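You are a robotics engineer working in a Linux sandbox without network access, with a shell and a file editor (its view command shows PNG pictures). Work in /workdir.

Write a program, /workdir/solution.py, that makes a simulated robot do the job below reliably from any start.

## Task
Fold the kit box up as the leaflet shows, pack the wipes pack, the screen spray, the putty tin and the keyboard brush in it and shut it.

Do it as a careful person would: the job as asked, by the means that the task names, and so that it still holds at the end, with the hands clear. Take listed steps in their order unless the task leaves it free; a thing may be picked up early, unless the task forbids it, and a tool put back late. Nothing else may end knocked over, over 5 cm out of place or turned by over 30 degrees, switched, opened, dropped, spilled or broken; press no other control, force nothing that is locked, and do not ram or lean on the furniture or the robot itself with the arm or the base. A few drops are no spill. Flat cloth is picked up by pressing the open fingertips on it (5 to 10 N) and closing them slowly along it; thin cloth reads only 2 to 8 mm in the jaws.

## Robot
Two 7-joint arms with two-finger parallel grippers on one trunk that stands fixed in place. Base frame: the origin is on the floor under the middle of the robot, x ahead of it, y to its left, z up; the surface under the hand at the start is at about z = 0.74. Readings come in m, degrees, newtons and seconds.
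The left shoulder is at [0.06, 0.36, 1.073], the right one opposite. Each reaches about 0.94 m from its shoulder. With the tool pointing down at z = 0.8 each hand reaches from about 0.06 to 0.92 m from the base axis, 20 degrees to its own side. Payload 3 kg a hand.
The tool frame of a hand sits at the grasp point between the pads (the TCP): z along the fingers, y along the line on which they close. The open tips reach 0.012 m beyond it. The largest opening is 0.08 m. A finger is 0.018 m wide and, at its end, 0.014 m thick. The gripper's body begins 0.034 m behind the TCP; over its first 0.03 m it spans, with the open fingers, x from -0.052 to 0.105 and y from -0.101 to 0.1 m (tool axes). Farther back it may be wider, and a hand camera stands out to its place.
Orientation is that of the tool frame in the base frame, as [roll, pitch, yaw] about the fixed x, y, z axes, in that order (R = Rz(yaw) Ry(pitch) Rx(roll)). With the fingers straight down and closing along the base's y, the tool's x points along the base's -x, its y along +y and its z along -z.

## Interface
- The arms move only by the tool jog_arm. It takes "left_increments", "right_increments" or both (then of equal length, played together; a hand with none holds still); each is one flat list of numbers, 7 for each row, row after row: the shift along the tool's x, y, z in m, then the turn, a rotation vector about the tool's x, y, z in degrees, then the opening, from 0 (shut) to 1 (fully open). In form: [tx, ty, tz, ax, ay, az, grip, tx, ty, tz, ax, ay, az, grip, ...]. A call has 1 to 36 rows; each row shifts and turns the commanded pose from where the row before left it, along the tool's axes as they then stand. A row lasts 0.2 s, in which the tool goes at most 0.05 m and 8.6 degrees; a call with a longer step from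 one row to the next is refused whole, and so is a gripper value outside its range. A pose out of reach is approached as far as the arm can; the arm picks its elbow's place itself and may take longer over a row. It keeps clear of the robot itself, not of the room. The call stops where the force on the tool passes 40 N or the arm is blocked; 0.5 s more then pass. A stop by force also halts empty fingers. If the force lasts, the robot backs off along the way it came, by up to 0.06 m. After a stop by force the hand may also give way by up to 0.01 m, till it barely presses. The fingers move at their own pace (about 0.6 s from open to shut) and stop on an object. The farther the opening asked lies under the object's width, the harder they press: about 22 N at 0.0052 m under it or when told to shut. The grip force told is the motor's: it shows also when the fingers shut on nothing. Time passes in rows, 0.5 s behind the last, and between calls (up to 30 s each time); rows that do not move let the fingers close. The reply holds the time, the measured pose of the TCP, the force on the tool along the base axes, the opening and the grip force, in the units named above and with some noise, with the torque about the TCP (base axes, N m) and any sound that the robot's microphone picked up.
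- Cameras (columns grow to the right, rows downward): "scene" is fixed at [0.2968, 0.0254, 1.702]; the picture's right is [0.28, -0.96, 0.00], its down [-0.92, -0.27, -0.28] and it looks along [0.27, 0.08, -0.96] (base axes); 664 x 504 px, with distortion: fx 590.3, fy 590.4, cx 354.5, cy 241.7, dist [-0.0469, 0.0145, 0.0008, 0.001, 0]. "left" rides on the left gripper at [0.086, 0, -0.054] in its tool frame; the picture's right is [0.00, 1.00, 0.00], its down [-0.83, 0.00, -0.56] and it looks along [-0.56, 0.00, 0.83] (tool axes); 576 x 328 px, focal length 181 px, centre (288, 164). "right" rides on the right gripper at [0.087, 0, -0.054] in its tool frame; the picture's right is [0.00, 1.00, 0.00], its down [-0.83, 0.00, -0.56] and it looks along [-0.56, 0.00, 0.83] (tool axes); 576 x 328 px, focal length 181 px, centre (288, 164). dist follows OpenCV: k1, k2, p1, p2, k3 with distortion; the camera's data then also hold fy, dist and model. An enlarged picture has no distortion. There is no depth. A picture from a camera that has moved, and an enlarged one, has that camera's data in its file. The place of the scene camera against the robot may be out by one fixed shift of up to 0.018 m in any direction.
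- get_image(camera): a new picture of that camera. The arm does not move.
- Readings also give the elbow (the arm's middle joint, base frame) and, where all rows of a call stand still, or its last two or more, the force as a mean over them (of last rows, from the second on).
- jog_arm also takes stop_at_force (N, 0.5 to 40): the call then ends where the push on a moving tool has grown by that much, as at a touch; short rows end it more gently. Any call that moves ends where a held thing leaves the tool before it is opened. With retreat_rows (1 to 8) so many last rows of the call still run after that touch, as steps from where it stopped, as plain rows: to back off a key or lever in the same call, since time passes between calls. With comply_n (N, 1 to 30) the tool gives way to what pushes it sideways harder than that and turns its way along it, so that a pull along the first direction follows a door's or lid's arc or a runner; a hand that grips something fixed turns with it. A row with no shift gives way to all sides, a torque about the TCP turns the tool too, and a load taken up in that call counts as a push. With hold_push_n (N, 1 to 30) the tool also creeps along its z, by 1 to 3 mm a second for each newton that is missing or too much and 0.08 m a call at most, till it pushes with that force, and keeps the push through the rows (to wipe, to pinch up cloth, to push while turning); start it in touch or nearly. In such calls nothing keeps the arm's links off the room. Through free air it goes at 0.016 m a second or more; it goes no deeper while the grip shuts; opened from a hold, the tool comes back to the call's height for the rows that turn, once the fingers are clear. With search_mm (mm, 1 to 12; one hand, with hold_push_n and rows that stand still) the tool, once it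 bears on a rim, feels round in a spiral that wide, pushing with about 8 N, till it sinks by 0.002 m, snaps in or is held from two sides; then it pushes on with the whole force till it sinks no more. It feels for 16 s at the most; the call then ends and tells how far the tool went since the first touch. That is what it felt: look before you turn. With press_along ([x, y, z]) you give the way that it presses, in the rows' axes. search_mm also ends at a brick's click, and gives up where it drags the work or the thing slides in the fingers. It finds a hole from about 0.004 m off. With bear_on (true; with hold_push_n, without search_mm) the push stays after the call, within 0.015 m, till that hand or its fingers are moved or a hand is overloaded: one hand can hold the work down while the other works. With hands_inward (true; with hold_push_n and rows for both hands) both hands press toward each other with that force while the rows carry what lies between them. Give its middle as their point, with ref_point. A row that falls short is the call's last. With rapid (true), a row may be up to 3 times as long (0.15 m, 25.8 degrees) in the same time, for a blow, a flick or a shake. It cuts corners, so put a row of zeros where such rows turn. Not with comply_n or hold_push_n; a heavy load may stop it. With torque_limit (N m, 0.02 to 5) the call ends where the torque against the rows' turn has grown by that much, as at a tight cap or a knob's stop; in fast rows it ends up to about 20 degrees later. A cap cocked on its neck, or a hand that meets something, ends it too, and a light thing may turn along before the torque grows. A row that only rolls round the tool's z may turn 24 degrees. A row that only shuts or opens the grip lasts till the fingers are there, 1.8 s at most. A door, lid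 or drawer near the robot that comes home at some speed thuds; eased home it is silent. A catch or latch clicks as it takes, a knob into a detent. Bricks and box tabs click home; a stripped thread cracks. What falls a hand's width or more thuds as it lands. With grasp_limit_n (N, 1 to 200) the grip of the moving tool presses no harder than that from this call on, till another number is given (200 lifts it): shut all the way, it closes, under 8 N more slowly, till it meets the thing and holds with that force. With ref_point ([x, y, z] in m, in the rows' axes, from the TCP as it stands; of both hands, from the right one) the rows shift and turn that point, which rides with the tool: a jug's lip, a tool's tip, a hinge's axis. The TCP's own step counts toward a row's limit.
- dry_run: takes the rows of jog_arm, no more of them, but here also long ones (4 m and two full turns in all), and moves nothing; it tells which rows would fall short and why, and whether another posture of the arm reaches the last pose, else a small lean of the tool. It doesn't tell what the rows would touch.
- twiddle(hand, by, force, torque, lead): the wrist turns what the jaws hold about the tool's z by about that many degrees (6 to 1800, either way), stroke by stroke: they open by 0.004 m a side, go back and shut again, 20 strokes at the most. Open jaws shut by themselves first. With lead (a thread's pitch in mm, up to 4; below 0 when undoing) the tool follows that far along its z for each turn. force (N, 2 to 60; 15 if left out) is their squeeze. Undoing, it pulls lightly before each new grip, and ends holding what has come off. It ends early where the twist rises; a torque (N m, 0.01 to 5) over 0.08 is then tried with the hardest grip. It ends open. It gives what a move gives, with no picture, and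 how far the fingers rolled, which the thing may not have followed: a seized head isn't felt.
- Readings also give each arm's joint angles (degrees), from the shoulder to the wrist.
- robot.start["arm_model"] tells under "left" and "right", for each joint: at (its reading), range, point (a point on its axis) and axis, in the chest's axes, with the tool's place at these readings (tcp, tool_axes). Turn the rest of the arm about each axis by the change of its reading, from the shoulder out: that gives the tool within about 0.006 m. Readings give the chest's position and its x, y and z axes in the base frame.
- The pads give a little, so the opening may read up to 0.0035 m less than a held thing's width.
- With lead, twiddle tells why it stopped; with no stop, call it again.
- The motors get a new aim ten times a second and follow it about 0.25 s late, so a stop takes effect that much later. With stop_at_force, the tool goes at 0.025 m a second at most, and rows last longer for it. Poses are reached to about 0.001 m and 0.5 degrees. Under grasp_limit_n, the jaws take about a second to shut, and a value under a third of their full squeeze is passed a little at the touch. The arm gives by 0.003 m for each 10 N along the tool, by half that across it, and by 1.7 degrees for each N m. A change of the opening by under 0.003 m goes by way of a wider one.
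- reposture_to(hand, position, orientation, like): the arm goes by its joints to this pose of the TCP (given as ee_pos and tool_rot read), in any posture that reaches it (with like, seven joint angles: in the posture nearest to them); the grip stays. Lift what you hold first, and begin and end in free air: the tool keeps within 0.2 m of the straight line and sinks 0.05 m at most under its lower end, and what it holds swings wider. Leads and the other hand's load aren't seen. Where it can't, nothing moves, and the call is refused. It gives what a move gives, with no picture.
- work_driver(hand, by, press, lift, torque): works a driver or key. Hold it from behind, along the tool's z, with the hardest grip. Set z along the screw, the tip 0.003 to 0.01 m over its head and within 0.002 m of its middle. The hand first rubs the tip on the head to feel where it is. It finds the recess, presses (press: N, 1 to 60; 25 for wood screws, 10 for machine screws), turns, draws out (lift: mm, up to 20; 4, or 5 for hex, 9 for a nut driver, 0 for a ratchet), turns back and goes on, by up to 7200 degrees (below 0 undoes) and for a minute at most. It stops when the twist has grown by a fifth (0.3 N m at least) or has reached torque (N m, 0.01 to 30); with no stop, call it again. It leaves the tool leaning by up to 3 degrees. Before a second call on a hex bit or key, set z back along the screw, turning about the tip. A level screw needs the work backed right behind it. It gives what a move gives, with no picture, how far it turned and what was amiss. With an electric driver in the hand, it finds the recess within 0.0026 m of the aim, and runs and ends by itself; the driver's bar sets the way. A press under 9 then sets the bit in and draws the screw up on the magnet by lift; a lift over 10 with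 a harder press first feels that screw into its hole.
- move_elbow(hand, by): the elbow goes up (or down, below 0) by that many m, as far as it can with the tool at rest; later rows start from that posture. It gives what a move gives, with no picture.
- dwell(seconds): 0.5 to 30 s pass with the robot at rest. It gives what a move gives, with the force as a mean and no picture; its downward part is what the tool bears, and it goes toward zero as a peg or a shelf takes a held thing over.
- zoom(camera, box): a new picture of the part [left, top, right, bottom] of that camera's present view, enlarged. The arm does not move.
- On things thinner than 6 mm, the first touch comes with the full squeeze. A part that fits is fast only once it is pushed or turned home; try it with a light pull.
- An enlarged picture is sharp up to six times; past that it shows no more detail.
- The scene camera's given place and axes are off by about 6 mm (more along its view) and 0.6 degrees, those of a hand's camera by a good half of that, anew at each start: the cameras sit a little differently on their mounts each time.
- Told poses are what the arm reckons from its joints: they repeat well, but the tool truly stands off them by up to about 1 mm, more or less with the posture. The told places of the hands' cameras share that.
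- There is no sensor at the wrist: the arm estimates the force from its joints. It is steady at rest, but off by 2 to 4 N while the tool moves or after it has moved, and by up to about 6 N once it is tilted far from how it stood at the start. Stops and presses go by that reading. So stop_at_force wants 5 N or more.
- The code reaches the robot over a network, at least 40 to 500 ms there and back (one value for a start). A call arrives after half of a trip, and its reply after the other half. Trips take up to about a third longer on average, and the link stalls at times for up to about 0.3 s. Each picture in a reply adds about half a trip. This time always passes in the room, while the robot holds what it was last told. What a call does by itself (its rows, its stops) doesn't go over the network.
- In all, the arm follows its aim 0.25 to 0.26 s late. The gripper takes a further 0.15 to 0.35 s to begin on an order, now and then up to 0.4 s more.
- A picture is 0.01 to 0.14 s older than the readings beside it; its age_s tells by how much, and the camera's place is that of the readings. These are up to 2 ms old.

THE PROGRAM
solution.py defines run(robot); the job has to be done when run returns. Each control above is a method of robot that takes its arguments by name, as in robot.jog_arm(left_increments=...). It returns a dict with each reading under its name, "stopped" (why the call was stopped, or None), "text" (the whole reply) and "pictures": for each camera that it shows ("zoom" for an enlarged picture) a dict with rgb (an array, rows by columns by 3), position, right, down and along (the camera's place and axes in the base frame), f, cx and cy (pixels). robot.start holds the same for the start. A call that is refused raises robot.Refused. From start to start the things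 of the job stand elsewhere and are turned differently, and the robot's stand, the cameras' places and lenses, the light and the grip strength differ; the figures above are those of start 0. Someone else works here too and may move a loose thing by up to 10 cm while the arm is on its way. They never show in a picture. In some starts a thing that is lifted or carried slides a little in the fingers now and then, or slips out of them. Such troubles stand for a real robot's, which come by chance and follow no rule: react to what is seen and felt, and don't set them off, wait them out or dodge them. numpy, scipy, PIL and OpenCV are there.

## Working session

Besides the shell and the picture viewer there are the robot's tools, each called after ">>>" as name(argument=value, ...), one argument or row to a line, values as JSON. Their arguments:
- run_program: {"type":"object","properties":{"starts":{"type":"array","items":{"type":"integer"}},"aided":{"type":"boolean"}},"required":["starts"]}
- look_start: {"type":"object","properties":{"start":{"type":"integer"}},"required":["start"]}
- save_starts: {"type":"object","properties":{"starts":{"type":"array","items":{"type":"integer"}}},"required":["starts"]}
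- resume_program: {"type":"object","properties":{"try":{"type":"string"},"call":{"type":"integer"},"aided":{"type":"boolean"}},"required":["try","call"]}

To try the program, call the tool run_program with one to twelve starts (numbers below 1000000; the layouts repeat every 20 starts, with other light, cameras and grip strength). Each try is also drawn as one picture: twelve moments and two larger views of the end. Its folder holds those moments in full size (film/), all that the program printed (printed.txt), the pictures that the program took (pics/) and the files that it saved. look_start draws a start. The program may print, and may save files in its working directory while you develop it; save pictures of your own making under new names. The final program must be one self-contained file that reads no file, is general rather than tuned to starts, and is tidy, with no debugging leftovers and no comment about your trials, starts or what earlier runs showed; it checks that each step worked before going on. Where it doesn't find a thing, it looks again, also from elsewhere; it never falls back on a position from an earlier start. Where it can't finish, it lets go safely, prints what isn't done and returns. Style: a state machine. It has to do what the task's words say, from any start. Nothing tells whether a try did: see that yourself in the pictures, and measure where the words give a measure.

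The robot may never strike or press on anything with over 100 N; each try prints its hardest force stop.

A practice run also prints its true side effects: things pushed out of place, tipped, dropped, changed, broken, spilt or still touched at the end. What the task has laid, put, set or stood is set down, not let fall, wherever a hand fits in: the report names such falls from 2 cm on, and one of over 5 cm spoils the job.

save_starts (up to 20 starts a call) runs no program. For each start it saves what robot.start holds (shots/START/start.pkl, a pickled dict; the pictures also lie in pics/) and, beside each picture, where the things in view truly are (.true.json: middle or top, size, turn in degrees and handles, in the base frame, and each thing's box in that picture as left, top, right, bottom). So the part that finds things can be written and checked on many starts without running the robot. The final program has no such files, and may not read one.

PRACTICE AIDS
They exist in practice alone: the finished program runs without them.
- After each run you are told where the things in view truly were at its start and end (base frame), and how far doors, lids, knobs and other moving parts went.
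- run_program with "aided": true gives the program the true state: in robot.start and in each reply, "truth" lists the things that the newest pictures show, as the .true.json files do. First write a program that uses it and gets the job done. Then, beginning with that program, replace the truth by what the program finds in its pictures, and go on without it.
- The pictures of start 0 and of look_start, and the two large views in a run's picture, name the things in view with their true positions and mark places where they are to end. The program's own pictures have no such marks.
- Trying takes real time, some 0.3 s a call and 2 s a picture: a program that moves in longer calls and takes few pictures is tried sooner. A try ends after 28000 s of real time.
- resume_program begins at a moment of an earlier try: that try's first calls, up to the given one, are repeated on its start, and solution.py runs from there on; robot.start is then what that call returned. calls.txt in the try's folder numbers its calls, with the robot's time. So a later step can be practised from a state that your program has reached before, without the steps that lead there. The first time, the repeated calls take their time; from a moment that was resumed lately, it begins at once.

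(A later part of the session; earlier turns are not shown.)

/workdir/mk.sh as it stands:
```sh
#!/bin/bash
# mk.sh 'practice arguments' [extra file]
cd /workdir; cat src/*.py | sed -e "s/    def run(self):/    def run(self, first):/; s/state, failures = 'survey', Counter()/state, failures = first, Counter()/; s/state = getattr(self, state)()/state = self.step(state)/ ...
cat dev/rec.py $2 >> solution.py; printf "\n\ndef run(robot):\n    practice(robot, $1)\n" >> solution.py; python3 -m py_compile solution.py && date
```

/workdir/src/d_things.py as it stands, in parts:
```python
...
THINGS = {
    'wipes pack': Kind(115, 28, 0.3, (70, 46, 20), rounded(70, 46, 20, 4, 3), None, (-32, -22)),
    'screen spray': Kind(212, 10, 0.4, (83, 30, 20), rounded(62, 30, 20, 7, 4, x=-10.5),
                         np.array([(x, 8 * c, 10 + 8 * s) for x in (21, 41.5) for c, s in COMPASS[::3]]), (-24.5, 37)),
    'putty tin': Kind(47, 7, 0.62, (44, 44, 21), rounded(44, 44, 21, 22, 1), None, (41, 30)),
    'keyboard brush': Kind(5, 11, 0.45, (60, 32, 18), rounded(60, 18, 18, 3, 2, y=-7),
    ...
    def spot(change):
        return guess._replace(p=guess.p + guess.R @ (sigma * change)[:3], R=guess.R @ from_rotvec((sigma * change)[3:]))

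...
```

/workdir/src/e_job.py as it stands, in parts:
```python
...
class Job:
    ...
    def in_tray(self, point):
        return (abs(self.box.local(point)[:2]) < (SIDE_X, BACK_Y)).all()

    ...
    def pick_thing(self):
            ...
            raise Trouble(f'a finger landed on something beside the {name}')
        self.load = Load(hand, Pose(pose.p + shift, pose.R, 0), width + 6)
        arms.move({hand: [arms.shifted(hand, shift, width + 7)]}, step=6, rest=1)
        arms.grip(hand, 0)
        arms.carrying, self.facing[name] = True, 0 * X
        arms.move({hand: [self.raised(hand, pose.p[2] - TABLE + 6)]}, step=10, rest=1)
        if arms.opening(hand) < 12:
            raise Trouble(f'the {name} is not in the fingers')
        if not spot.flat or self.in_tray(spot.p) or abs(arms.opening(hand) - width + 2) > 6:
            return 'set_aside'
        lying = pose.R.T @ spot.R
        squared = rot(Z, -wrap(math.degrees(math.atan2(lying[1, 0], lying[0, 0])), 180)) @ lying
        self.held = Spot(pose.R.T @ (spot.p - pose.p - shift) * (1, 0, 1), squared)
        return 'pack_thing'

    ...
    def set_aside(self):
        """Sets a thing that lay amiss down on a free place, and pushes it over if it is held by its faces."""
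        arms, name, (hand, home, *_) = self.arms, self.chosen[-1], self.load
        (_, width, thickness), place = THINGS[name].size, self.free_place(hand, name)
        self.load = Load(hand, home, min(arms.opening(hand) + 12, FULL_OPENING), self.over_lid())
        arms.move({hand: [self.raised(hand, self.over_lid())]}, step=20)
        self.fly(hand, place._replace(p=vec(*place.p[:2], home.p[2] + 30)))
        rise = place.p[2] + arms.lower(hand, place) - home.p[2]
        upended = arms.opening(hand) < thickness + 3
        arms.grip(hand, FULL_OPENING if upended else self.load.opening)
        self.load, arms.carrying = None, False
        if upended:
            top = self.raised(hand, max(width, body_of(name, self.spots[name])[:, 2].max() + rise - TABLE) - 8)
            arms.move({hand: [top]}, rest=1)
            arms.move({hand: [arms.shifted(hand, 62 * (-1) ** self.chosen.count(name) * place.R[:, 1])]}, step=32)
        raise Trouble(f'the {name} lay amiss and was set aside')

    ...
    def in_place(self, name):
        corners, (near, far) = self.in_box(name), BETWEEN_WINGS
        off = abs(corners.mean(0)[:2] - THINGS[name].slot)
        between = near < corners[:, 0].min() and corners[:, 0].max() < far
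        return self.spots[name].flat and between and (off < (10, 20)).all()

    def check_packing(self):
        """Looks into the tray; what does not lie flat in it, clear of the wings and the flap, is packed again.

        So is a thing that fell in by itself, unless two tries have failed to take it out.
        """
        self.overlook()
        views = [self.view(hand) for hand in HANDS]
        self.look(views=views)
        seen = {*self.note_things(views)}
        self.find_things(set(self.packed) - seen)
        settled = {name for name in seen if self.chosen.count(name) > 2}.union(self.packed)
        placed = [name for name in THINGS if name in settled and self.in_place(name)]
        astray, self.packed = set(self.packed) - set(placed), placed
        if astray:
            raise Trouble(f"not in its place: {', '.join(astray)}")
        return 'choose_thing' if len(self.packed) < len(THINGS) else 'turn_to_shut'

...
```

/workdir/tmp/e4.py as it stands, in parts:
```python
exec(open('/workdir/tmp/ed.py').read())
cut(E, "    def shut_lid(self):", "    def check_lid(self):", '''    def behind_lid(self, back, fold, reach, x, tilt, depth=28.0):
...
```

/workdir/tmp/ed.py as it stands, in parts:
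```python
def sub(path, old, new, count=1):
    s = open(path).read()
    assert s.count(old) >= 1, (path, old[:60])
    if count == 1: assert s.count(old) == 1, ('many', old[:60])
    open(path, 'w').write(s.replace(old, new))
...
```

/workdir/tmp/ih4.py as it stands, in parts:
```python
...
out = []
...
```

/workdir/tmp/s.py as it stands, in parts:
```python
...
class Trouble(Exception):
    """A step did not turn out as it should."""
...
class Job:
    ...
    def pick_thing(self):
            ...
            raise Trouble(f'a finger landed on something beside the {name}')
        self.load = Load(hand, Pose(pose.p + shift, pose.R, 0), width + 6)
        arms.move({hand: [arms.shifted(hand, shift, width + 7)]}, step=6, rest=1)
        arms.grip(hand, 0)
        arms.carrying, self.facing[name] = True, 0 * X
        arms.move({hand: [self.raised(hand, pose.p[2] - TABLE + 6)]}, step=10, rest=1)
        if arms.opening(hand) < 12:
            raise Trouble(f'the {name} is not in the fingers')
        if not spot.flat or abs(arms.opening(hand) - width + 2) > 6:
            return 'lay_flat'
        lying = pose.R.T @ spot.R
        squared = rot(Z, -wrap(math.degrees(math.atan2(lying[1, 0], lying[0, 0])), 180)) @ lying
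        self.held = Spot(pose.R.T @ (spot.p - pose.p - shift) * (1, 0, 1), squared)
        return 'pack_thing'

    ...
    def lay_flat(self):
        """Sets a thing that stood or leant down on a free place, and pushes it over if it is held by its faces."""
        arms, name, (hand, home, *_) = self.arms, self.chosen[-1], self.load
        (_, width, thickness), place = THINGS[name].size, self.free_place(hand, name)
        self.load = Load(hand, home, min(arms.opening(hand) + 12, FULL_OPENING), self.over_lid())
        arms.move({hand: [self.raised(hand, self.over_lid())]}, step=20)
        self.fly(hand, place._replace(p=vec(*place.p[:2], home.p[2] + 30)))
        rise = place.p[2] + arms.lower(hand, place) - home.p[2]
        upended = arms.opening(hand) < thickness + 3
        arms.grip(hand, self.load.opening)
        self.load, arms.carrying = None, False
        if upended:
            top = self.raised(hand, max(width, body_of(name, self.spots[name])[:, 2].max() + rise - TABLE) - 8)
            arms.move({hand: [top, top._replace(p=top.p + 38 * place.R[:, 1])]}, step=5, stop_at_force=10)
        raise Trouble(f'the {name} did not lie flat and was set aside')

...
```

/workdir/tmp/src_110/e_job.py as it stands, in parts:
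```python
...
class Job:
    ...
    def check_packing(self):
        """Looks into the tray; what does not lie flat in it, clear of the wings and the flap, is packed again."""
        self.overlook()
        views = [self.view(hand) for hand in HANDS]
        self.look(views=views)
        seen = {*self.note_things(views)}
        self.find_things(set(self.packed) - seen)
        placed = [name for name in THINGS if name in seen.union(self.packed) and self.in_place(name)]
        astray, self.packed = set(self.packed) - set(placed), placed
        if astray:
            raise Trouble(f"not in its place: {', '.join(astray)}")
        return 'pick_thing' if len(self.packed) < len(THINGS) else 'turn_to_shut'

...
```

>>> run_program(
  starts=[173,174,175,177],
  aided=true,
)

```text
start 173: the program ran to its end; ended at 758 s after 482 calls; force stops 0; side effects: kit spray was dropped, not set down; screen spray was let fall 7 cm into its place; keyboard brush was let fall 4 cm into its place; picture: runs/116_start173/film.png
truly, at the start (base frame, m): kit box middle [0.544, -0.06, 0.741], turned 17.0 degrees; wipes pack middle [0.734, 0.011, 0.75], turned -109.0 degrees; kit box inside top [0.543, -0.058, 0.743], turned 17.0 degrees; screen spray middle [0.721, 0.133, 0.75], turned 156.0 degrees; putty tin middle [0.684, -0.306, 0.75], turned 141.0 degrees; keyboard brush middle [0.746, -0.213, 0.749], turned 121.0 degrees; kit box right lid wing middle [0.572, 0.173, 0.741], turned to 0.0 degrees (shut 90.0, open 0.0); kit box right back ear middle [0.612, 0.074, 0.741], turned to 0.0 degrees (shut 90.0, open 0.0); kit box lid flap middle [0.455, 0.238, 0.741], turned to -0.0 degrees (shut 90.0, open 0.0); kit box lid middle [0.483, 0.144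, 0.741], turned to 0.0 degrees (shut 90.0, open 0.0); kit box left front ear middle [0.476, -0.195, 0.741], turned to -0.0 degrees (shut 90.0, open 0.0); kit box inner wall middle [0.591, -0.217, 0.741], turned to 0.0 degrees (shut 90.0, open 0.0); kit box wall top middle [0.583, -0.191, 0.741], turned to -0.0 degrees (shut 90.0, open 0.0); kit box back wall middle [0.513, 0.044, 0.741], turned to -0.0 degrees (shut 90.0, open 0.0); kit box front wall middle [0.575, -0.164, 0.741], turned to -0.0 degrees (shut 90.0, open 0.0); kit box left side middle [0.445, -0.089, 0.741], turned to -0.0 degrees (shut 90.0, open 0.0)
truly, at the end (base frame, m): kit box middle [0.502, -0.121, 0.741], turned -1.0 degrees; wipes pack middle [0.47, -0.142, 0.753], turned -1.0 degrees; kit box inside top [0.502, -0.119, 0.743], turned -1.0 degrees; screen spray middle [0.479, -0.083, 0.753], turned -92.0 degrees; putty tin middle [0.546, -0.091, 0.753], turned 125.0 degrees; keyboard brush middle [0.536, -0.15, 0.752], turned -1.0 degrees; kit box lid flap middle [0.508, 0.127, 0.865], turned to 97.7 degrees (shut 90.0, open 0.0); kit box lid middle [0.506, 0.072, 0.809], turned to -1.0 degrees (shut 90.0, open 0.0); kit box right lid wing middle [0.58, 0.064, 0.827], turned to 91.8 degrees (shut 90.0, open 0.0); kit box wall top middle [0.501, -0.202, 0.791], turned to 88.2 degrees (shut 90.0, open 0.0); kit box left lid wing middle [0.419, 0.07, 0.822], turned to 46.2 degrees (shut 90.0, open 0.0); kit box inner wall middle [0.501, -0.198, 0.767], turned to 91.0 degrees (shut 90.0, open 0.0); kit box front wall middle [0.501, -0.205, 0.766], turned to 89.4 degrees (shut 90.0, open 0.0); kit box left side middle [0.423, -0.119, 0.766], turned to 89.1 degrees (shut 90.0, open 0.0);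 kit box right side middle [0.581, -0.122, 0.766], turned to 90.0 degrees (shut 90.0, open 0.0); kit box back wall middle [0.505, -0.016, 0.755], turned to 32.3 degrees (shut 90.0, open 0.0)
truly, parts that move: kit box right lid wing turns from 90 (shut) to 0 (open) degrees: 0 at the start, 0 to 172 on the way, 91.8 at the end; kit box right back ear turns from 90 (shut) to 0 (open) degrees: 0 at the start, -55.5 to 171.5 on the way, 85.3 at the end; kit box lid flap turns from 90 (shut) to 0 (open) degrees: -0 at the start, -0 to 172 on the way, 97.7 at the end; kit box lid turns from 90 (shut) to 0 (open) degrees: 0 at the start, -2.8 to 13.6 on the way, -1 at the end; kit box left front ear turns from 90 (shut) to 0 (open) degrees: -0 at the start, -19.5 to 142.9 on the way, 89.6 at the end; kit box inner wall turns from 90 (shut) to 0 (open) degrees: 0 at the start, 0 to 109.5 on the way, 91 at the end; kit box wall top turns from 90 (shut) to 0 (open) degrees: -0 at the start, -0 to 97.2 on the way, 88.2 at the end; kit box back wall turns from 90 (shut) to 0 (open) degrees: -0 at the start, -8.8 to 87.7 on the way, 32.3 at the end
DROP ss (array([-25.,  35.,  13.]), -90, 0)
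pack thing: dropped
set aside: the screen spray lay amiss and was set aside
DROP kb (array([ 37., -31.,  12.]), 9, 0)
pack thing: dropped
set aside: the keyboard brush lay amiss and was set aside

pt287! sa320! pt405! sa437! ['cp479']

start 174: the program ran to its end; ended at 864 s after 504 calls; force stops 1, the hardest at 40 N; side effects: kit wipes was dropped, not set down; kit brush was dropped, not set down; wipes pack was let fall 6 cm into its place; keyboard brush was let fall 7 cm into its place; picture: runs/116_start174/film.png
truly, at the start (base frame, m): kit box middle [0.475, 0.051, 0.741], turned 24.0 degrees; wipes pack middle [0.723, 0.116, 0.75], turned -92.0 degrees; kit box inside top [0.474, 0.052, 0.743], turned 24.0 degrees; screen spray middle [0.613, 0.313, 0.75], turned -12.0 degrees; putty tin middle [0.714, -0.045, 0.75], turned 1.0 degrees; keyboard brush middle [0.724, 0.031, 0.749], turned -1.0 degrees; kit box right lid wing middle [0.473, 0.286, 0.741], turned to 0.0 degrees (shut 90.0, open 0.0); kit box inner wall middle [0.542, -0.099, 0.741], turned to -0.0 degrees (shut 90.0, open 0.0); kit box right back ear middle [0.526, 0.192, 0.741], turned to 0.0 degrees (shut 90.0, open 0.0); kit box wall top middle [0.531, -0.074, 0.741], turned to -0.0 degrees (shut 90.0, open 0.0); kit box lid middle [0.389, 0.245, 0.741], turned to -0.0 degrees (shut 90.0, open 0.0); kit box lid flap middle [0.349, 0.335, 0.741], turned to 0.0 degrees (shut 90.0, open 0.0); kit box front wall middle [0.519, -0.049, 0.741], turned to -0.0 degrees (shut 90.0, open 0.0); kit box left front ear middle [0.425, -0.092, 0.741], turned to -0.0 degrees (shut 90.0, open 0.0); folded teal t-shirt middle [0.564, -0.429, 0.769], turned -89.0 degrees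; kit box back wall middle [0.431, 0.15, 0.741], turned to -0.0 degrees (shut 90.0, open 0.0)
truly, at the end (base frame, m): kit box middle [0.482, -0.132, 0.741], turned 2.0 degrees; wipes pack middle [0.449, -0.158, 0.753], turned 2.0 degrees; kit box inside top [0.481, -0.131, 0.743], turned 2.0 degrees; screen spray middle [0.455, -0.097, 0.753], turned 92.0 degrees; putty tin middle [0.521, -0.1, 0.753], turned -27.0 degrees; keyboard brush middle [0.514, -0.161, 0.752], turned 2.0 degrees; kit box lid flap middle [0.475, 0.112, 0.869], turned to 98.0 degrees (shut 90.0, open 0.0); kit box lid middle [0.476, 0.059, 0.811], turned to -0.1 degrees (shut 90.0, open 0.0); kit box right lid wing middle [0.55, 0.054, 0.829], turned to 92.4 degrees (shut 90.0, open 0.0); kit box left lid wing middle [0.388, 0.052, 0.824], turned to 45.5 degrees (shut 90.0, open 0.0); kit box wall top middle [0.484, -0.213, 0.791], turned to 87.9 degrees (shut 90.0, open 0.0); kit box inner wall middle [0.484, -0.209, 0.767], turned to 91.3 degrees (shut 90.0, open 0.0); kit box front wall middle [0.484, -0.217, 0.766], turned to 89.4 degrees (shut 90.0, open 0.0); kit box left side middle [0.402, -0.134, 0.766], turned to 89.1 degrees (shut 90.0, open 0.0); kit box right side middle [0.561, -0.13, 0.766], turned to 89.4 degrees (shut 90.0, open 0.0); kit box back wall middle [0.479, -0.028, 0.755], turned to 33.1 degrees (shut 90.0, open 0.0)
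truly, parts that move: kit box right lid wing turns from 90 (shut) to 0 (open) degrees: 0 at the start, -0.1 to 172 on the way, 92.4 at the end; kit box inner wall turns from 90 (shut) to 0 (open) degrees: -0 at the start, -0 to 110.1 on the way, 91.3 at the end; kit box right back ear turns from 90 (shut) to 0 (open) degrees: 0 at the start, -54.1 to 169 on the way, 84.5 at the end; kit box wall top turns from 90 (shut) to 0 (open) degrees: -0 at the start, -0 to 96.9 on the way, 87.9 at the end; kit box lid turns from 90 (shut) to 0 (open) degrees: -0 at the start, -2.1 to 14.8 on the way, -0.1 at the end; kit box lid flap turns from 90 (shut) to 0 (open) degrees: 0 at the start, 0 to 172 on the way, 98 at the end; kit box front wall turns from 90 (shut) to 0 (open) degrees: -0 at the start, -0 to 90.5 on the way, 89.4 at the end; kit box left front ear turns from 90 (shut) to 0 (open) degrees: -0 at the start, -25.7 to 140.2 on the way, 89.6 at the end
DROP wp (array([-32., -22.,  13.]), -1, 0)
pack thing: dropped
set aside: the wipes pack lay amiss and was set aside
DROP kb (array([ 35., -29.,  12.]), 0, 0)
pack thing: dropped
set aside: the keyboard brush lay amiss and was set aside

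pt287! sa320! pt427! sa459! ['cp501']

start 175: the program ran to its end; ended at 857 s after 500 calls; force stops 0; side effects: kit putty was dropped, not set down; putty tin was let fall 7 cm into its place; keyboard brush was let fall 5 cm into its place; picture: runs/116_start175/film.png
truly, at the start (base frame, m): kit box middle [0.556, -0.095, 0.741], turned 22.0 degrees; wipes pack middle [0.729, 0.03, 0.75], turned -102.0 degrees; kit box inside top [0.556, -0.094, 0.743], turned 22.0 degrees; screen spray middle [0.626, 0.234, 0.75], turned 144.0 degrees; putty tin middle [0.761, -0.228, 0.75], turned -134.0 degrees; keyboard brush middle [0.789, -0.095, 0.749], turned 40.0 degrees; kit box right lid wing middle [0.562, 0.14, 0.741], turned to 0.0 degrees (shut 90.0, open 0.0); kit box left front ear middle [0.502, -0.236, 0.741], turned to -0.0 degrees (shut 90.0, open 0.0); kit box left side middle [0.46, -0.134, 0.741], turned to -0.0 degrees (shut 90.0, open 0.0); kit box right back ear middle [0.611, 0.044, 0.741], turned to 0.0 degrees (shut 90.0, open 0.0); kit box front wall middle [0.597, -0.196, 0.741], turned to -0.0 degrees (shut 90.0, open 0.0); kit box wall top middle [0.608, -0.222, 0.741], turned to -0.0 degrees (shut 90.0, open 0.0); kit box lid middle [0.476, 0.101, 0.741], turned to -0.0 degrees (shut 90.0, open 0.0); kit box inner wall middle [0.618, -0.247, 0.741], turned to 0.0 degrees (shut 90.0, open 0.0); kit box lid flap middle [0.439, 0.193, 0.741], turned to 0.0 degrees (shut 90.0, open 0.0); kit box back wall middle [0.515, 0.005, 0.741], turned to -0.0 degrees (shut 90.0, open 0.0)
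truly, at the end (base frame, m): kit box middle [0.519, -0.175, 0.741], turned -1.0 degrees; wipes pack middle [0.486, -0.198, 0.753], turned -2.0 degrees; kit box inside top [0.519, -0.173, 0.743], turned -1.0 degrees; screen spray middle [0.495, -0.139, 0.753], turned -91.0 degrees; putty tin middle [0.562, -0.147, 0.753], turned -167.0 degrees; keyboard brush middle [0.553, -0.206, 0.752], turned -2.0 degrees; kit box lid flap middle [0.525, 0.071, 0.868], turned to 97.9 degrees (shut 90.0, open 0.0); kit box lid middle [0.524, 0.017, 0.81], turned to -1.1 degrees (shut 90.0, open 0.0); kit box right lid wing middle [0.597, 0.008, 0.828], turned to 92.4 degrees (shut 90.0, open 0.0); kit box left lid wing middle [0.435, 0.015, 0.823], turned to 43.7 degrees (shut 90.0, open 0.0); kit box wall top middle [0.517, -0.256, 0.791], turned to 88.1 degrees (shut 90.0, open 0.0); kit box inner wall middle [0.517, -0.252, 0.767], turned to 91.1 degrees (shut 90.0, open 0.0); kit box front wall middle [0.517, -0.259, 0.766], turned to 89.4 degrees (shut 90.0, open 0.0); kit box left side middle [0.44, -0.173, 0.766], turned to 89.2 degrees (shut 90.0, open 0.0); kit box right side middle [0.598, -0.177, 0.766], turned to 89.3 degrees (shut 90.0, open 0.0); kit box back wall middle [0.522, -0.07, 0.755], turned to 33.2 degrees (shut 90.0, open 0.0)
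truly, parts that move: kit box right lid wing turns from 90 (shut) to 0 (open) degrees: 0 at the start, 0 to 172 on the way, 92.4 at the end; kit box left front ear turns from 90 (shut) to 0 (open) degrees: -0 at the start, -33.6 to 138.6 on the way, 89.6 at the end; kit box left side turns from 90 (shut) to 0 (open) degrees: -0 at the start, -0 to 149.7 on the way, 89.2 at the end; kit box right back ear turns from 90 (shut) to 0 (open) degrees: 0 at the start, -37.8 to 169.7 on the way, 84.3 at the end; kit box front wall turns from 90 (shut) to 0 (open) degrees: -0 at the start, -0 to 90.5 on the way, 89.4 at the end; kit box wall top turns from 90 (shut) to 0 (open) degrees: -0 at the start, -0 to 96.6 on the way, 88.1 at the end; kit box lid turns from 90 (shut) to 0 (open) degrees: -0 at the start, -3.2 to 14.7 on the way, -1.1 at the end; kit box inner wall turns from 90 (shut) to 0 (open) degrees: 0 at the start, 0 to 111.1 on the way, 91.1 at the end
DROP pt (array([42., 31., 13.]), 31, 0)
pack thing: dropped
set aside: the putty tin lay amiss and was set aside
DROP kb (array([ 35., -29.,  12.]), 1, 0)
pack thing: dropped
set aside: the keyboard brush lay amiss and was set aside

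pt320! sa353! pt423! sa455! ['cp497']

start 177: the program ran to its end; ended at 799 s after 488 calls; force stops 0; side effects: kit spray was dropped, not set down; kit brush was dropped, not set down; screen spray was let fall 7 cm into its place; keyboard brush was let fall 7 cm into its place; picture: runs/116_start177/film.png
truly, at the start (base frame, m): kit box middle [0.511, -0.153, 0.741], turned 10.0 degrees; wipes pack middle [0.717, 0.172, 0.75], turned -102.0 degrees; kit box inside top [0.511, -0.152, 0.743], turned 10.0 degrees; screen spray middle [0.767, 0.058, 0.75], turned -106.0 degrees; putty tin middle [0.742, -0.188, 0.75], turned 74.0 degrees; keyboard brush middle [0.698, -0.086, 0.749], turned 112.0 degrees; kit box front wall middle [0.531, -0.26, 0.741], turned to -0.0 degrees (shut 90.0, open 0.0); kit box wall top middle [0.536, -0.288, 0.741], turned to -0.0 degrees (shut 90.0, open 0.0); kit box inner wall middle [0.541, -0.315, 0.741], turned to 0.0 degrees (shut 90.0, open 0.0); kit box left front ear middle [0.429, -0.28, 0.741], turned to -0.0 degrees (shut 90.0, open 0.0); kit box right front ear middle [0.633, -0.243, 0.741], turned to -0.0 degrees (shut 90.0, open 0.0); kit box left side middle [0.409, -0.172, 0.741], turned to -0.0 degrees (shut 90.0, open 0.0); kit box right side middle [0.613, -0.135, 0.741], turned to -0.0 degrees (shut 90.0, open 0.0); kit box lid flap middle [0.455, 0.153, 0.741], turned to 0.0 degrees (shut 90.0, open 0.0); kit box right lid wing middle [0.564, 0.075, 0.741], turned to 0.0 degrees (shut 90.0, open 0.0); kit box back wall middle [0.492, -0.046, 0.741], turned to -0.0 degrees (shut 90.0, open 0.0)
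truly, at the end (base frame, m): kit box middle [0.49, -0.146, 0.741], turned 1.0 degrees; wipes pack middle [0.459, -0.167, 0.753], turned 1.0 degrees; kit box inside top [0.49, -0.144, 0.743], turned 1.0 degrees; screen spray middle [0.464, -0.109, 0.753], turned -90.0 degrees; putty tin middle [0.531, -0.115, 0.753], turned 61.0 degrees; keyboard brush middle [0.524, -0.174, 0.752], turned 2.0 degrees; kit box lid flap middle [0.488, 0.099, 0.869], turned to 97.7 degrees (shut 90.0, open 0.0); kit box lid middle [0.488, 0.046, 0.811], turned to -1.0 degrees (shut 90.0, open 0.0); kit box right lid wing middle [0.562, 0.039, 0.829], turned to 92.2 degrees (shut 90.0, open 0.0); kit box left lid wing middle [0.4, 0.04, 0.824], turned to 46.0 degrees (shut 90.0, open 0.0); kit box wall top middle [0.49, -0.227, 0.791], turned to 87.0 degrees (shut 90.0, open 0.0); kit box inner wall middle [0.49, -0.223, 0.767], turned to 92.2 degrees (shut 90.0, open 0.0); kit box front wall middle [0.491, -0.23, 0.766], turned to 89.4 degrees (shut 90.0, open 0.0); kit box right side middle [0.569, -0.145, 0.766], turned to 89.2 degrees (shut 90.0, open 0.0); kit box left side middle [0.41, -0.147, 0.766], turned to 89.1 degrees (shut 90.0, open 0.0); kit box back wall middle [0.489, -0.041, 0.755], turned to 33.5 degrees (shut 90.0, open 0.0)
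truly, parts that move: kit box front wall turns from 90 (shut) to 0 (open) degrees: -0 at the start, -0 to 90.5 on the way, 89.4 at the end; kit box wall top turns from 90 (shut) to 0 (open) degrees: -0 at the start, -0 to 97 on the way, 87 at the end; kit box inner wall turns from 90 (shut) to 0 (open) degrees: 0 at the start, 0 to 110 on the way, 92.2 at the end; kit box left front ear turns from 90 (shut) to 0 (open) degrees: -0 at the start, -37.9 to 139.4 on the way, 89.6 at the end; kit box right front ear turns from 90 (shut) to 0 (open) degrees: -0 at the start, -35.1 to 140.9 on the way, 89.6 at the end; kit box left side turns from 90 (shut) to 0 (open) degrees: -0 at the start, -0.1 to 150.7 on the way, 89.1 at the end; kit box right side turns from 90 (shut) to 0 (open) degrees: -0 at the start, -0 to 150 on the way, 89.2 at the end; kit box lid flap turns from 90 (shut) to 0 (open) degrees: 0 at the start, 0 to 172 on the way, 97.7 at the end
DROP ss (array([-26.,  38.,  13.]), 89, 0)
pack thing: dropped
set aside: the screen spray lay amiss and was set aside
DROP kb (array([ 34., -29.,  12.]), -1, 0)
pack thing: dropped
set aside: the keyboard brush lay amiss and was set aside

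pt291! sa324! pt411! sa443! ['cp485']
```

```bash
cd /workdir && cat > tmp/e1.py <<'EOF'
exec(open('/workdir/tmp/ed.py').read())
sub(E, "if not spot.flat or self.in_tray(spot.p) or abs(", "if not spot.flat or abs(")
sub(E, "Sets a thing that lay amiss down on a free place", "Sets a thing that stood or leant down on a free place")
sub(E, "raise Trouble(f'the {name} lay amiss and was set aside')", "raise Trouble(f'the {name} did not lie flat and was set aside')")
sub(E, """is packed again.

        So is a thing that fell in by itself, unless two tries have failed to take it out.
        \"\"\"
""", """is packed again.\"\"\"
""")
sub(E, """        settled = {name for name in seen if self.chosen.count(name) > 2}.union(self.packed)
        placed = [name for name in THINGS if name in settled and self.in_place(name)]
""", """        placed = [name for name in THINGS if name in seen.union(self.packed) and self.in_place(name)]
""")
EOF
python tmp/e1.py && awk 'length>120' src/*.py; sed -n '/        def both(steps):/,/    def sweep_ear/p' src/e_job.py; ./mk.sh "resume='110_start121', state='fold_side_walls', stop='start_front_wall', loud=True, tries=3"; grep -n "fold_side_walls\|fold_front" runs/110_start121/log.txt | head -3
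```

```text
        def both(steps):
            return {hands[s]: [pushing(s, max(fold, start[s]), squeeze) for fold, squeeze in steps] for s in SIDES}

        self.approach(lambda: self.abreast({hands[s]: toe(s, 100, max(55, edges[s][1] + 20)) for s in SIDES}))
        arms.move({hands[s]: [toe(s, edges[s][0] + 7, edges[s][1] + 16), pushing(s, start[s], -7)] for s in SIDES},
                  step=20)
        arms.move(both([(fold, 3) for fold in (0, 22, 30, 40, 50, 60, 70, 80, 92, 105, 118, 130)]), step=5)
        self.expect(far_wall=130, near_wall=130)
        before = self.box
        self.look(dict.fromkeys(WALLS, range(0, 150, 5)))
        x, y, _ = before.world(before.local(self.box.origin) * X)
        self.box = before.changed({'x': x, 'y': y})
        arms.move(both([(138, 3), (144, 4), (150, 5)]), step=3)
        arms.call('dwell', seconds=10)
        arms.move(both([(138, 0), (120, -2)]), step=10)
        self.box = before
        arms.move(both([(120, -2), (100, -3), (80, -4), (70, -10)]), step=10)
        arms.move({hands[s]: [toe(s, 100, 75)] for s in SIDES})
        self.expect(far_wall=88, near_wall=88, **dict.fromkeys(EARS, -16))
        self.look(dict.fromkeys(WALLS, range(0, 100, 4)))
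        if min(self.box.folds[wall] for wall in WALLS) < 72:
            raise Trouble('a side wall did not come up')
        slid = before.local(self.box.origin)[0]
        if slid > 20:
            arms.move({hands[1]: [toe(1, 95, 75), toe(1, 95, 27)]}, step=20)
            arms.move({hands[1]: [toe(1, SIDE_X - slid, 27)]}, step=6, rest=1)
            arms.move({hands[1]: [toe(1, 100 - slid, 75)]}, step=20)
            self.box = self.box.changed(dict(zip('xy', self.box.world(-slid * X))))
            self.look()
        return 'fold_front_ears'

    def sweep_ear(self, hand, s, end, top):
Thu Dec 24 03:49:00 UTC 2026
12:== fold_side_walls #54-68 t=121 gap 30('block', 'cam') fmax 23 sw[43, 52]
15:== fold_front_ears #68-88 t=155 gap 41('bar', 'block') fmax 18 sw[50, 59]
```

>>> resume_program(
  try="110_start121",
  call=54,
  aided=true,
)

```text
start 121: the program ran to its end; ended at 163 s after 38 calls; force stops 0; side effects: kit box is still touched; kit box lid is still touched; picture: runs/117_start121/film.png
truly, at the start (base frame, m): kit box middle [0.563, 0.041, 0.741], turned -6.0 degrees; wipes pack middle [0.794, 0.116, 0.75], turned 81.0 degrees; kit box inside top [0.563, 0.043, 0.743], turned -6.0 degrees; screen spray middle [0.781, 0.29, 0.75], turned 24.0 degrees; putty tin middle [0.743, -0.104, 0.75], turned -140.0 degrees; keyboard brush middle [0.803, -0.006, 0.749], turned -148.0 degrees; kit box inner wall middle [0.546, -0.122, 0.741], turned to 0.0 degrees (shut 90.0, open 0.0); kit box wall top middle [0.549, -0.095, 0.741], turned to -0.0 degrees (shut 90.0, open 0.0); folded teal t-shirt middle [0.614, -0.379, 0.769], turned -89.0 degrees; kit box front wall middle [0.552, -0.067, 0.741], turned to -0.0 degrees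 (shut 90.0, open 0.0); kit box right front ear middle [0.655, -0.079, 0.741], turned to -0.0 degrees (shut 90.0, open 0.0); folded teal t-shirt middle [0.619, -0.372, 0.75], turned -91.0 degrees; kit box left front ear middle [0.449, -0.057, 0.741], turned to -0.0 degrees (shut 90.0, open 0.0); kit box lid middle [0.586, 0.252, 0.741], turned to 0.0 degrees (shut 90.0, open 0.0); kit box left lid wing middle [0.493, 0.265, 0.741], turned to 0.0 degrees (shut 90.0, open 0.0); kit box back wall middle [0.575, 0.149, 0.741], turned to -0.0 degrees (shut 90.0, open 0.0)
truly, at the end (base frame, m): kit box middle [0.56, 0.039, 0.741], turned -10.0 degrees; wipes pack middle [0.794, 0.116, 0.75], turned 81.0 degrees; kit box inside top [0.56, 0.041, 0.743], turned -10.0 degrees; screen spray middle [0.781, 0.29, 0.75], turned 24.0 degrees; putty tin middle [0.743, -0.104, 0.75], turned -140.0 degrees; keyboard brush middle [0.803, -0.006, 0.749], turned -148.0 degrees; kit box back wall middle [0.578, 0.146, 0.741], turned to 0.0 degrees (shut 90.0, open 0.0); kit box right back ear middle [0.671, 0.126, 0.765], turned to -30.5 degrees (shut 90.0, open 0.0); kit box lid middle [0.596, 0.248, 0.741], turned to -0.0 degrees (shut 90.0, open 0.0); kit box right lid wing middle [0.689, 0.236, 0.742], turned to 1.3 degrees (shut 90.0, open 0.0); kit box wall top middle [0.536, -0.095, 0.742], turned to -0.0 degrees (shut 90.0, open 0.0); kit box left front ear middle [0.489, -0.038, 0.771], turned to 74.3 degrees (shut 90.0, open 0.0); kit box inner wall middle [0.531, -0.122, 0.742], turned to -0.0 degrees (shut 90.0, open 0.0); kit box right side middle [0.639, 0.025, 0.766], turned to 86.3 degrees (shut 90.0, open 0.0); kit box right front ear middle [0.596, -0.058, 0.768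], turned to 72.9 degrees (shut 90.0, open 0.0); kit box left back ear middle [0.495, 0.16, 0.765], turned to -0.8 degrees (shut 90.0, open 0.0)
truly, parts that move: kit box inner wall turns from 90 (shut) to 0 (open) degrees: 0 at the start, 0 to 0 on the way, -0 at the end; kit box wall top turns from 90 (shut) to 0 (open) degrees: -0 at the start, -0 to -0 on the way, -0 at the end; kit box front wall turns from 90 (shut) to 0 (open) degrees: -0 at the start, -0 to 3.7 on the way, 0 at the end; kit box right front ear turns from 90 (shut) to 0 (open) degrees: -0 at the start, -55.5 to 139.9 on the way, 72.9 at the end; kit box left front ear turns from 90 (shut) to 0 (open) degrees: -0 at the start, -5.6 to 141.7 on the way, 74.3 at the end; kit box lid turns from 90 (shut) to 0 (open) degrees: 0 at the start, 0 to 0 on the way, -0 at the end; kit box left lid wing turns from 90 (shut) to 0 (open) degrees: 0 at the start, 0 to 3.8 on the way, 1.3 at the end; kit box back wall turns from 90 (shut) to 0 (open) degrees: -0 at the start, -0 to 13.4 on the way, 0 at the end
  look #57 sh0.80/239 at 562,44,-7 err[-1.1  2.5] -1.2 fw=19/18 nw=16/13
  look #61 sh0.79/208 at 585,37,-9 err[-1.   0.3] -0.7 fw=121/143 ffe=0/-12 fbe=0/-12 nw=95/91
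  look #68 sh0.79/267 at 624,30,-5 err[0.4 1.3] -0.4 fw=95/93 ffe=-16/-30 fbe=-29/-31 nw=93/82 nfe=-3/-1 nbe=-16/-1
  look #73 sh0.74/303 at 559,42,-10 err[0.2 1.6] -0.4 fw=96/93 ffe=-16/-30 fbe=-31/-31 nw=94/82 nfe=-4/-1 nbe=-12/-1
== fold_side_walls #54-73 t=130 gap 29('block', 'cam') fmax 24 sw[44, 51]
  look #77 sh0.99/250 at 559,41,-10 err[-0.1  1.4] -0.5 fw=95/93 ffe=-32/-30 fbe=-31/-31 nw=82 nfe=-1/-1 nbe=-12/-1
  look #92 sh0.98/148 at 559,41,-10 err[-1.1  1.6] -0.4 fw=88/86 ffe=75/73 fbe=-32/-30 nw=79 nfe=75/74 nbe=-12/-1
== fold_front_ears #73-92 t=162 gap 39('bar', 'block') fmax 17 sw[48, 56]
fsw54 ffe73 ['ffe73']
```

```bash
cd /workdir && cat src/*.py > solution.py && python3 -m py_compile solution.py && cp solution.py tmp/final_118.py && rm -rf tmp/src_118 && cp -r src tmp/src_118 && (python3 -m pyflakes solution.py 2>&1 | head); grep -n "truth\|open(\|pickle" solution.py; wc -l solution.py; cat tmp/endm.py | head -30
```

```text
python3.13: No module named pyflakes
2058 solution.py
"""endm.py BATCH : last look into the tray and the end of each try"""
import sys, glob, os, re, json
import numpy as np, cv2
from PIL import Image
runs = sorted(glob.glob(f'runs/{sys.argv[1]}_start*'))
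tiles = []
for r in runs:
    pics = sorted(glob.glob(r + '/pics/*_[lr]*.png'), key=lambda p: int(os.path.basename(p).split('_')[0]))
    best, top = None, 0
    ns = [int(os.path.basename(p).split('_')[0]) for p in pics]
    lone = max(i for i, n in enumerate(ns) if n - 1 not in ns and n + 1 not in ns)
    for p in pics[lone + 1:lone + 3]:
        a = np.array(Image.open(p).convert('RGB')); h = cv2.cvtColor(np.float32(a) / 255, cv2.COLOR_RGB2HSV)
        m = [((abs((h[..., 0] - hue + 180) % 360 - 180) < d) & (h[..., 1] > s)) for hue, d, s in ((115, 28, .3), (212, 10, .4), (47, 7, .62), (5, 11, .45))]
        m = [x & (h[..., 2] > .15) for x in m]; c = min(x.sum() for x in m)
        if c > top:
            top = c; ys, xs = np.nonzero(m[0]); y2, x2 = np.nonzero(m[2]); best = (p, a, int(np.median(xs) + np.median(x2)) // 2, int(np.median(ys) + np.median(y2)) // 2)
    p, a, x, y = best
    a = cv2.copyMakeBorder(a, 70, 70, 70, 70, cv2.BORDER_CONSTANT)[y:y + 140, x:x + 140]
    a = cv2.resize(a, (250, 250)); cv2.putText(a, r[-3:] + ' ' + os.path.basename(p)[:5], (3, 16), 0, 0.55, (255, 0, 255), 2)
    e = np.array(Image.open(pics[-1]).convert('RGB'))[:, 124:452]; e = cv2.resize(e, (250, 250))
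    tiles.append(np.r_[a, e] if len(sys.argv) > 2 else a)
while len(tiles) % 6: tiles.append(0 * tiles[0])
Image.fromarray(np.concatenate([np.concatenate(tiles[i:i + 6], 1) for i in range(0, len(tiles), 6)])).save('tmp/a.png')
```

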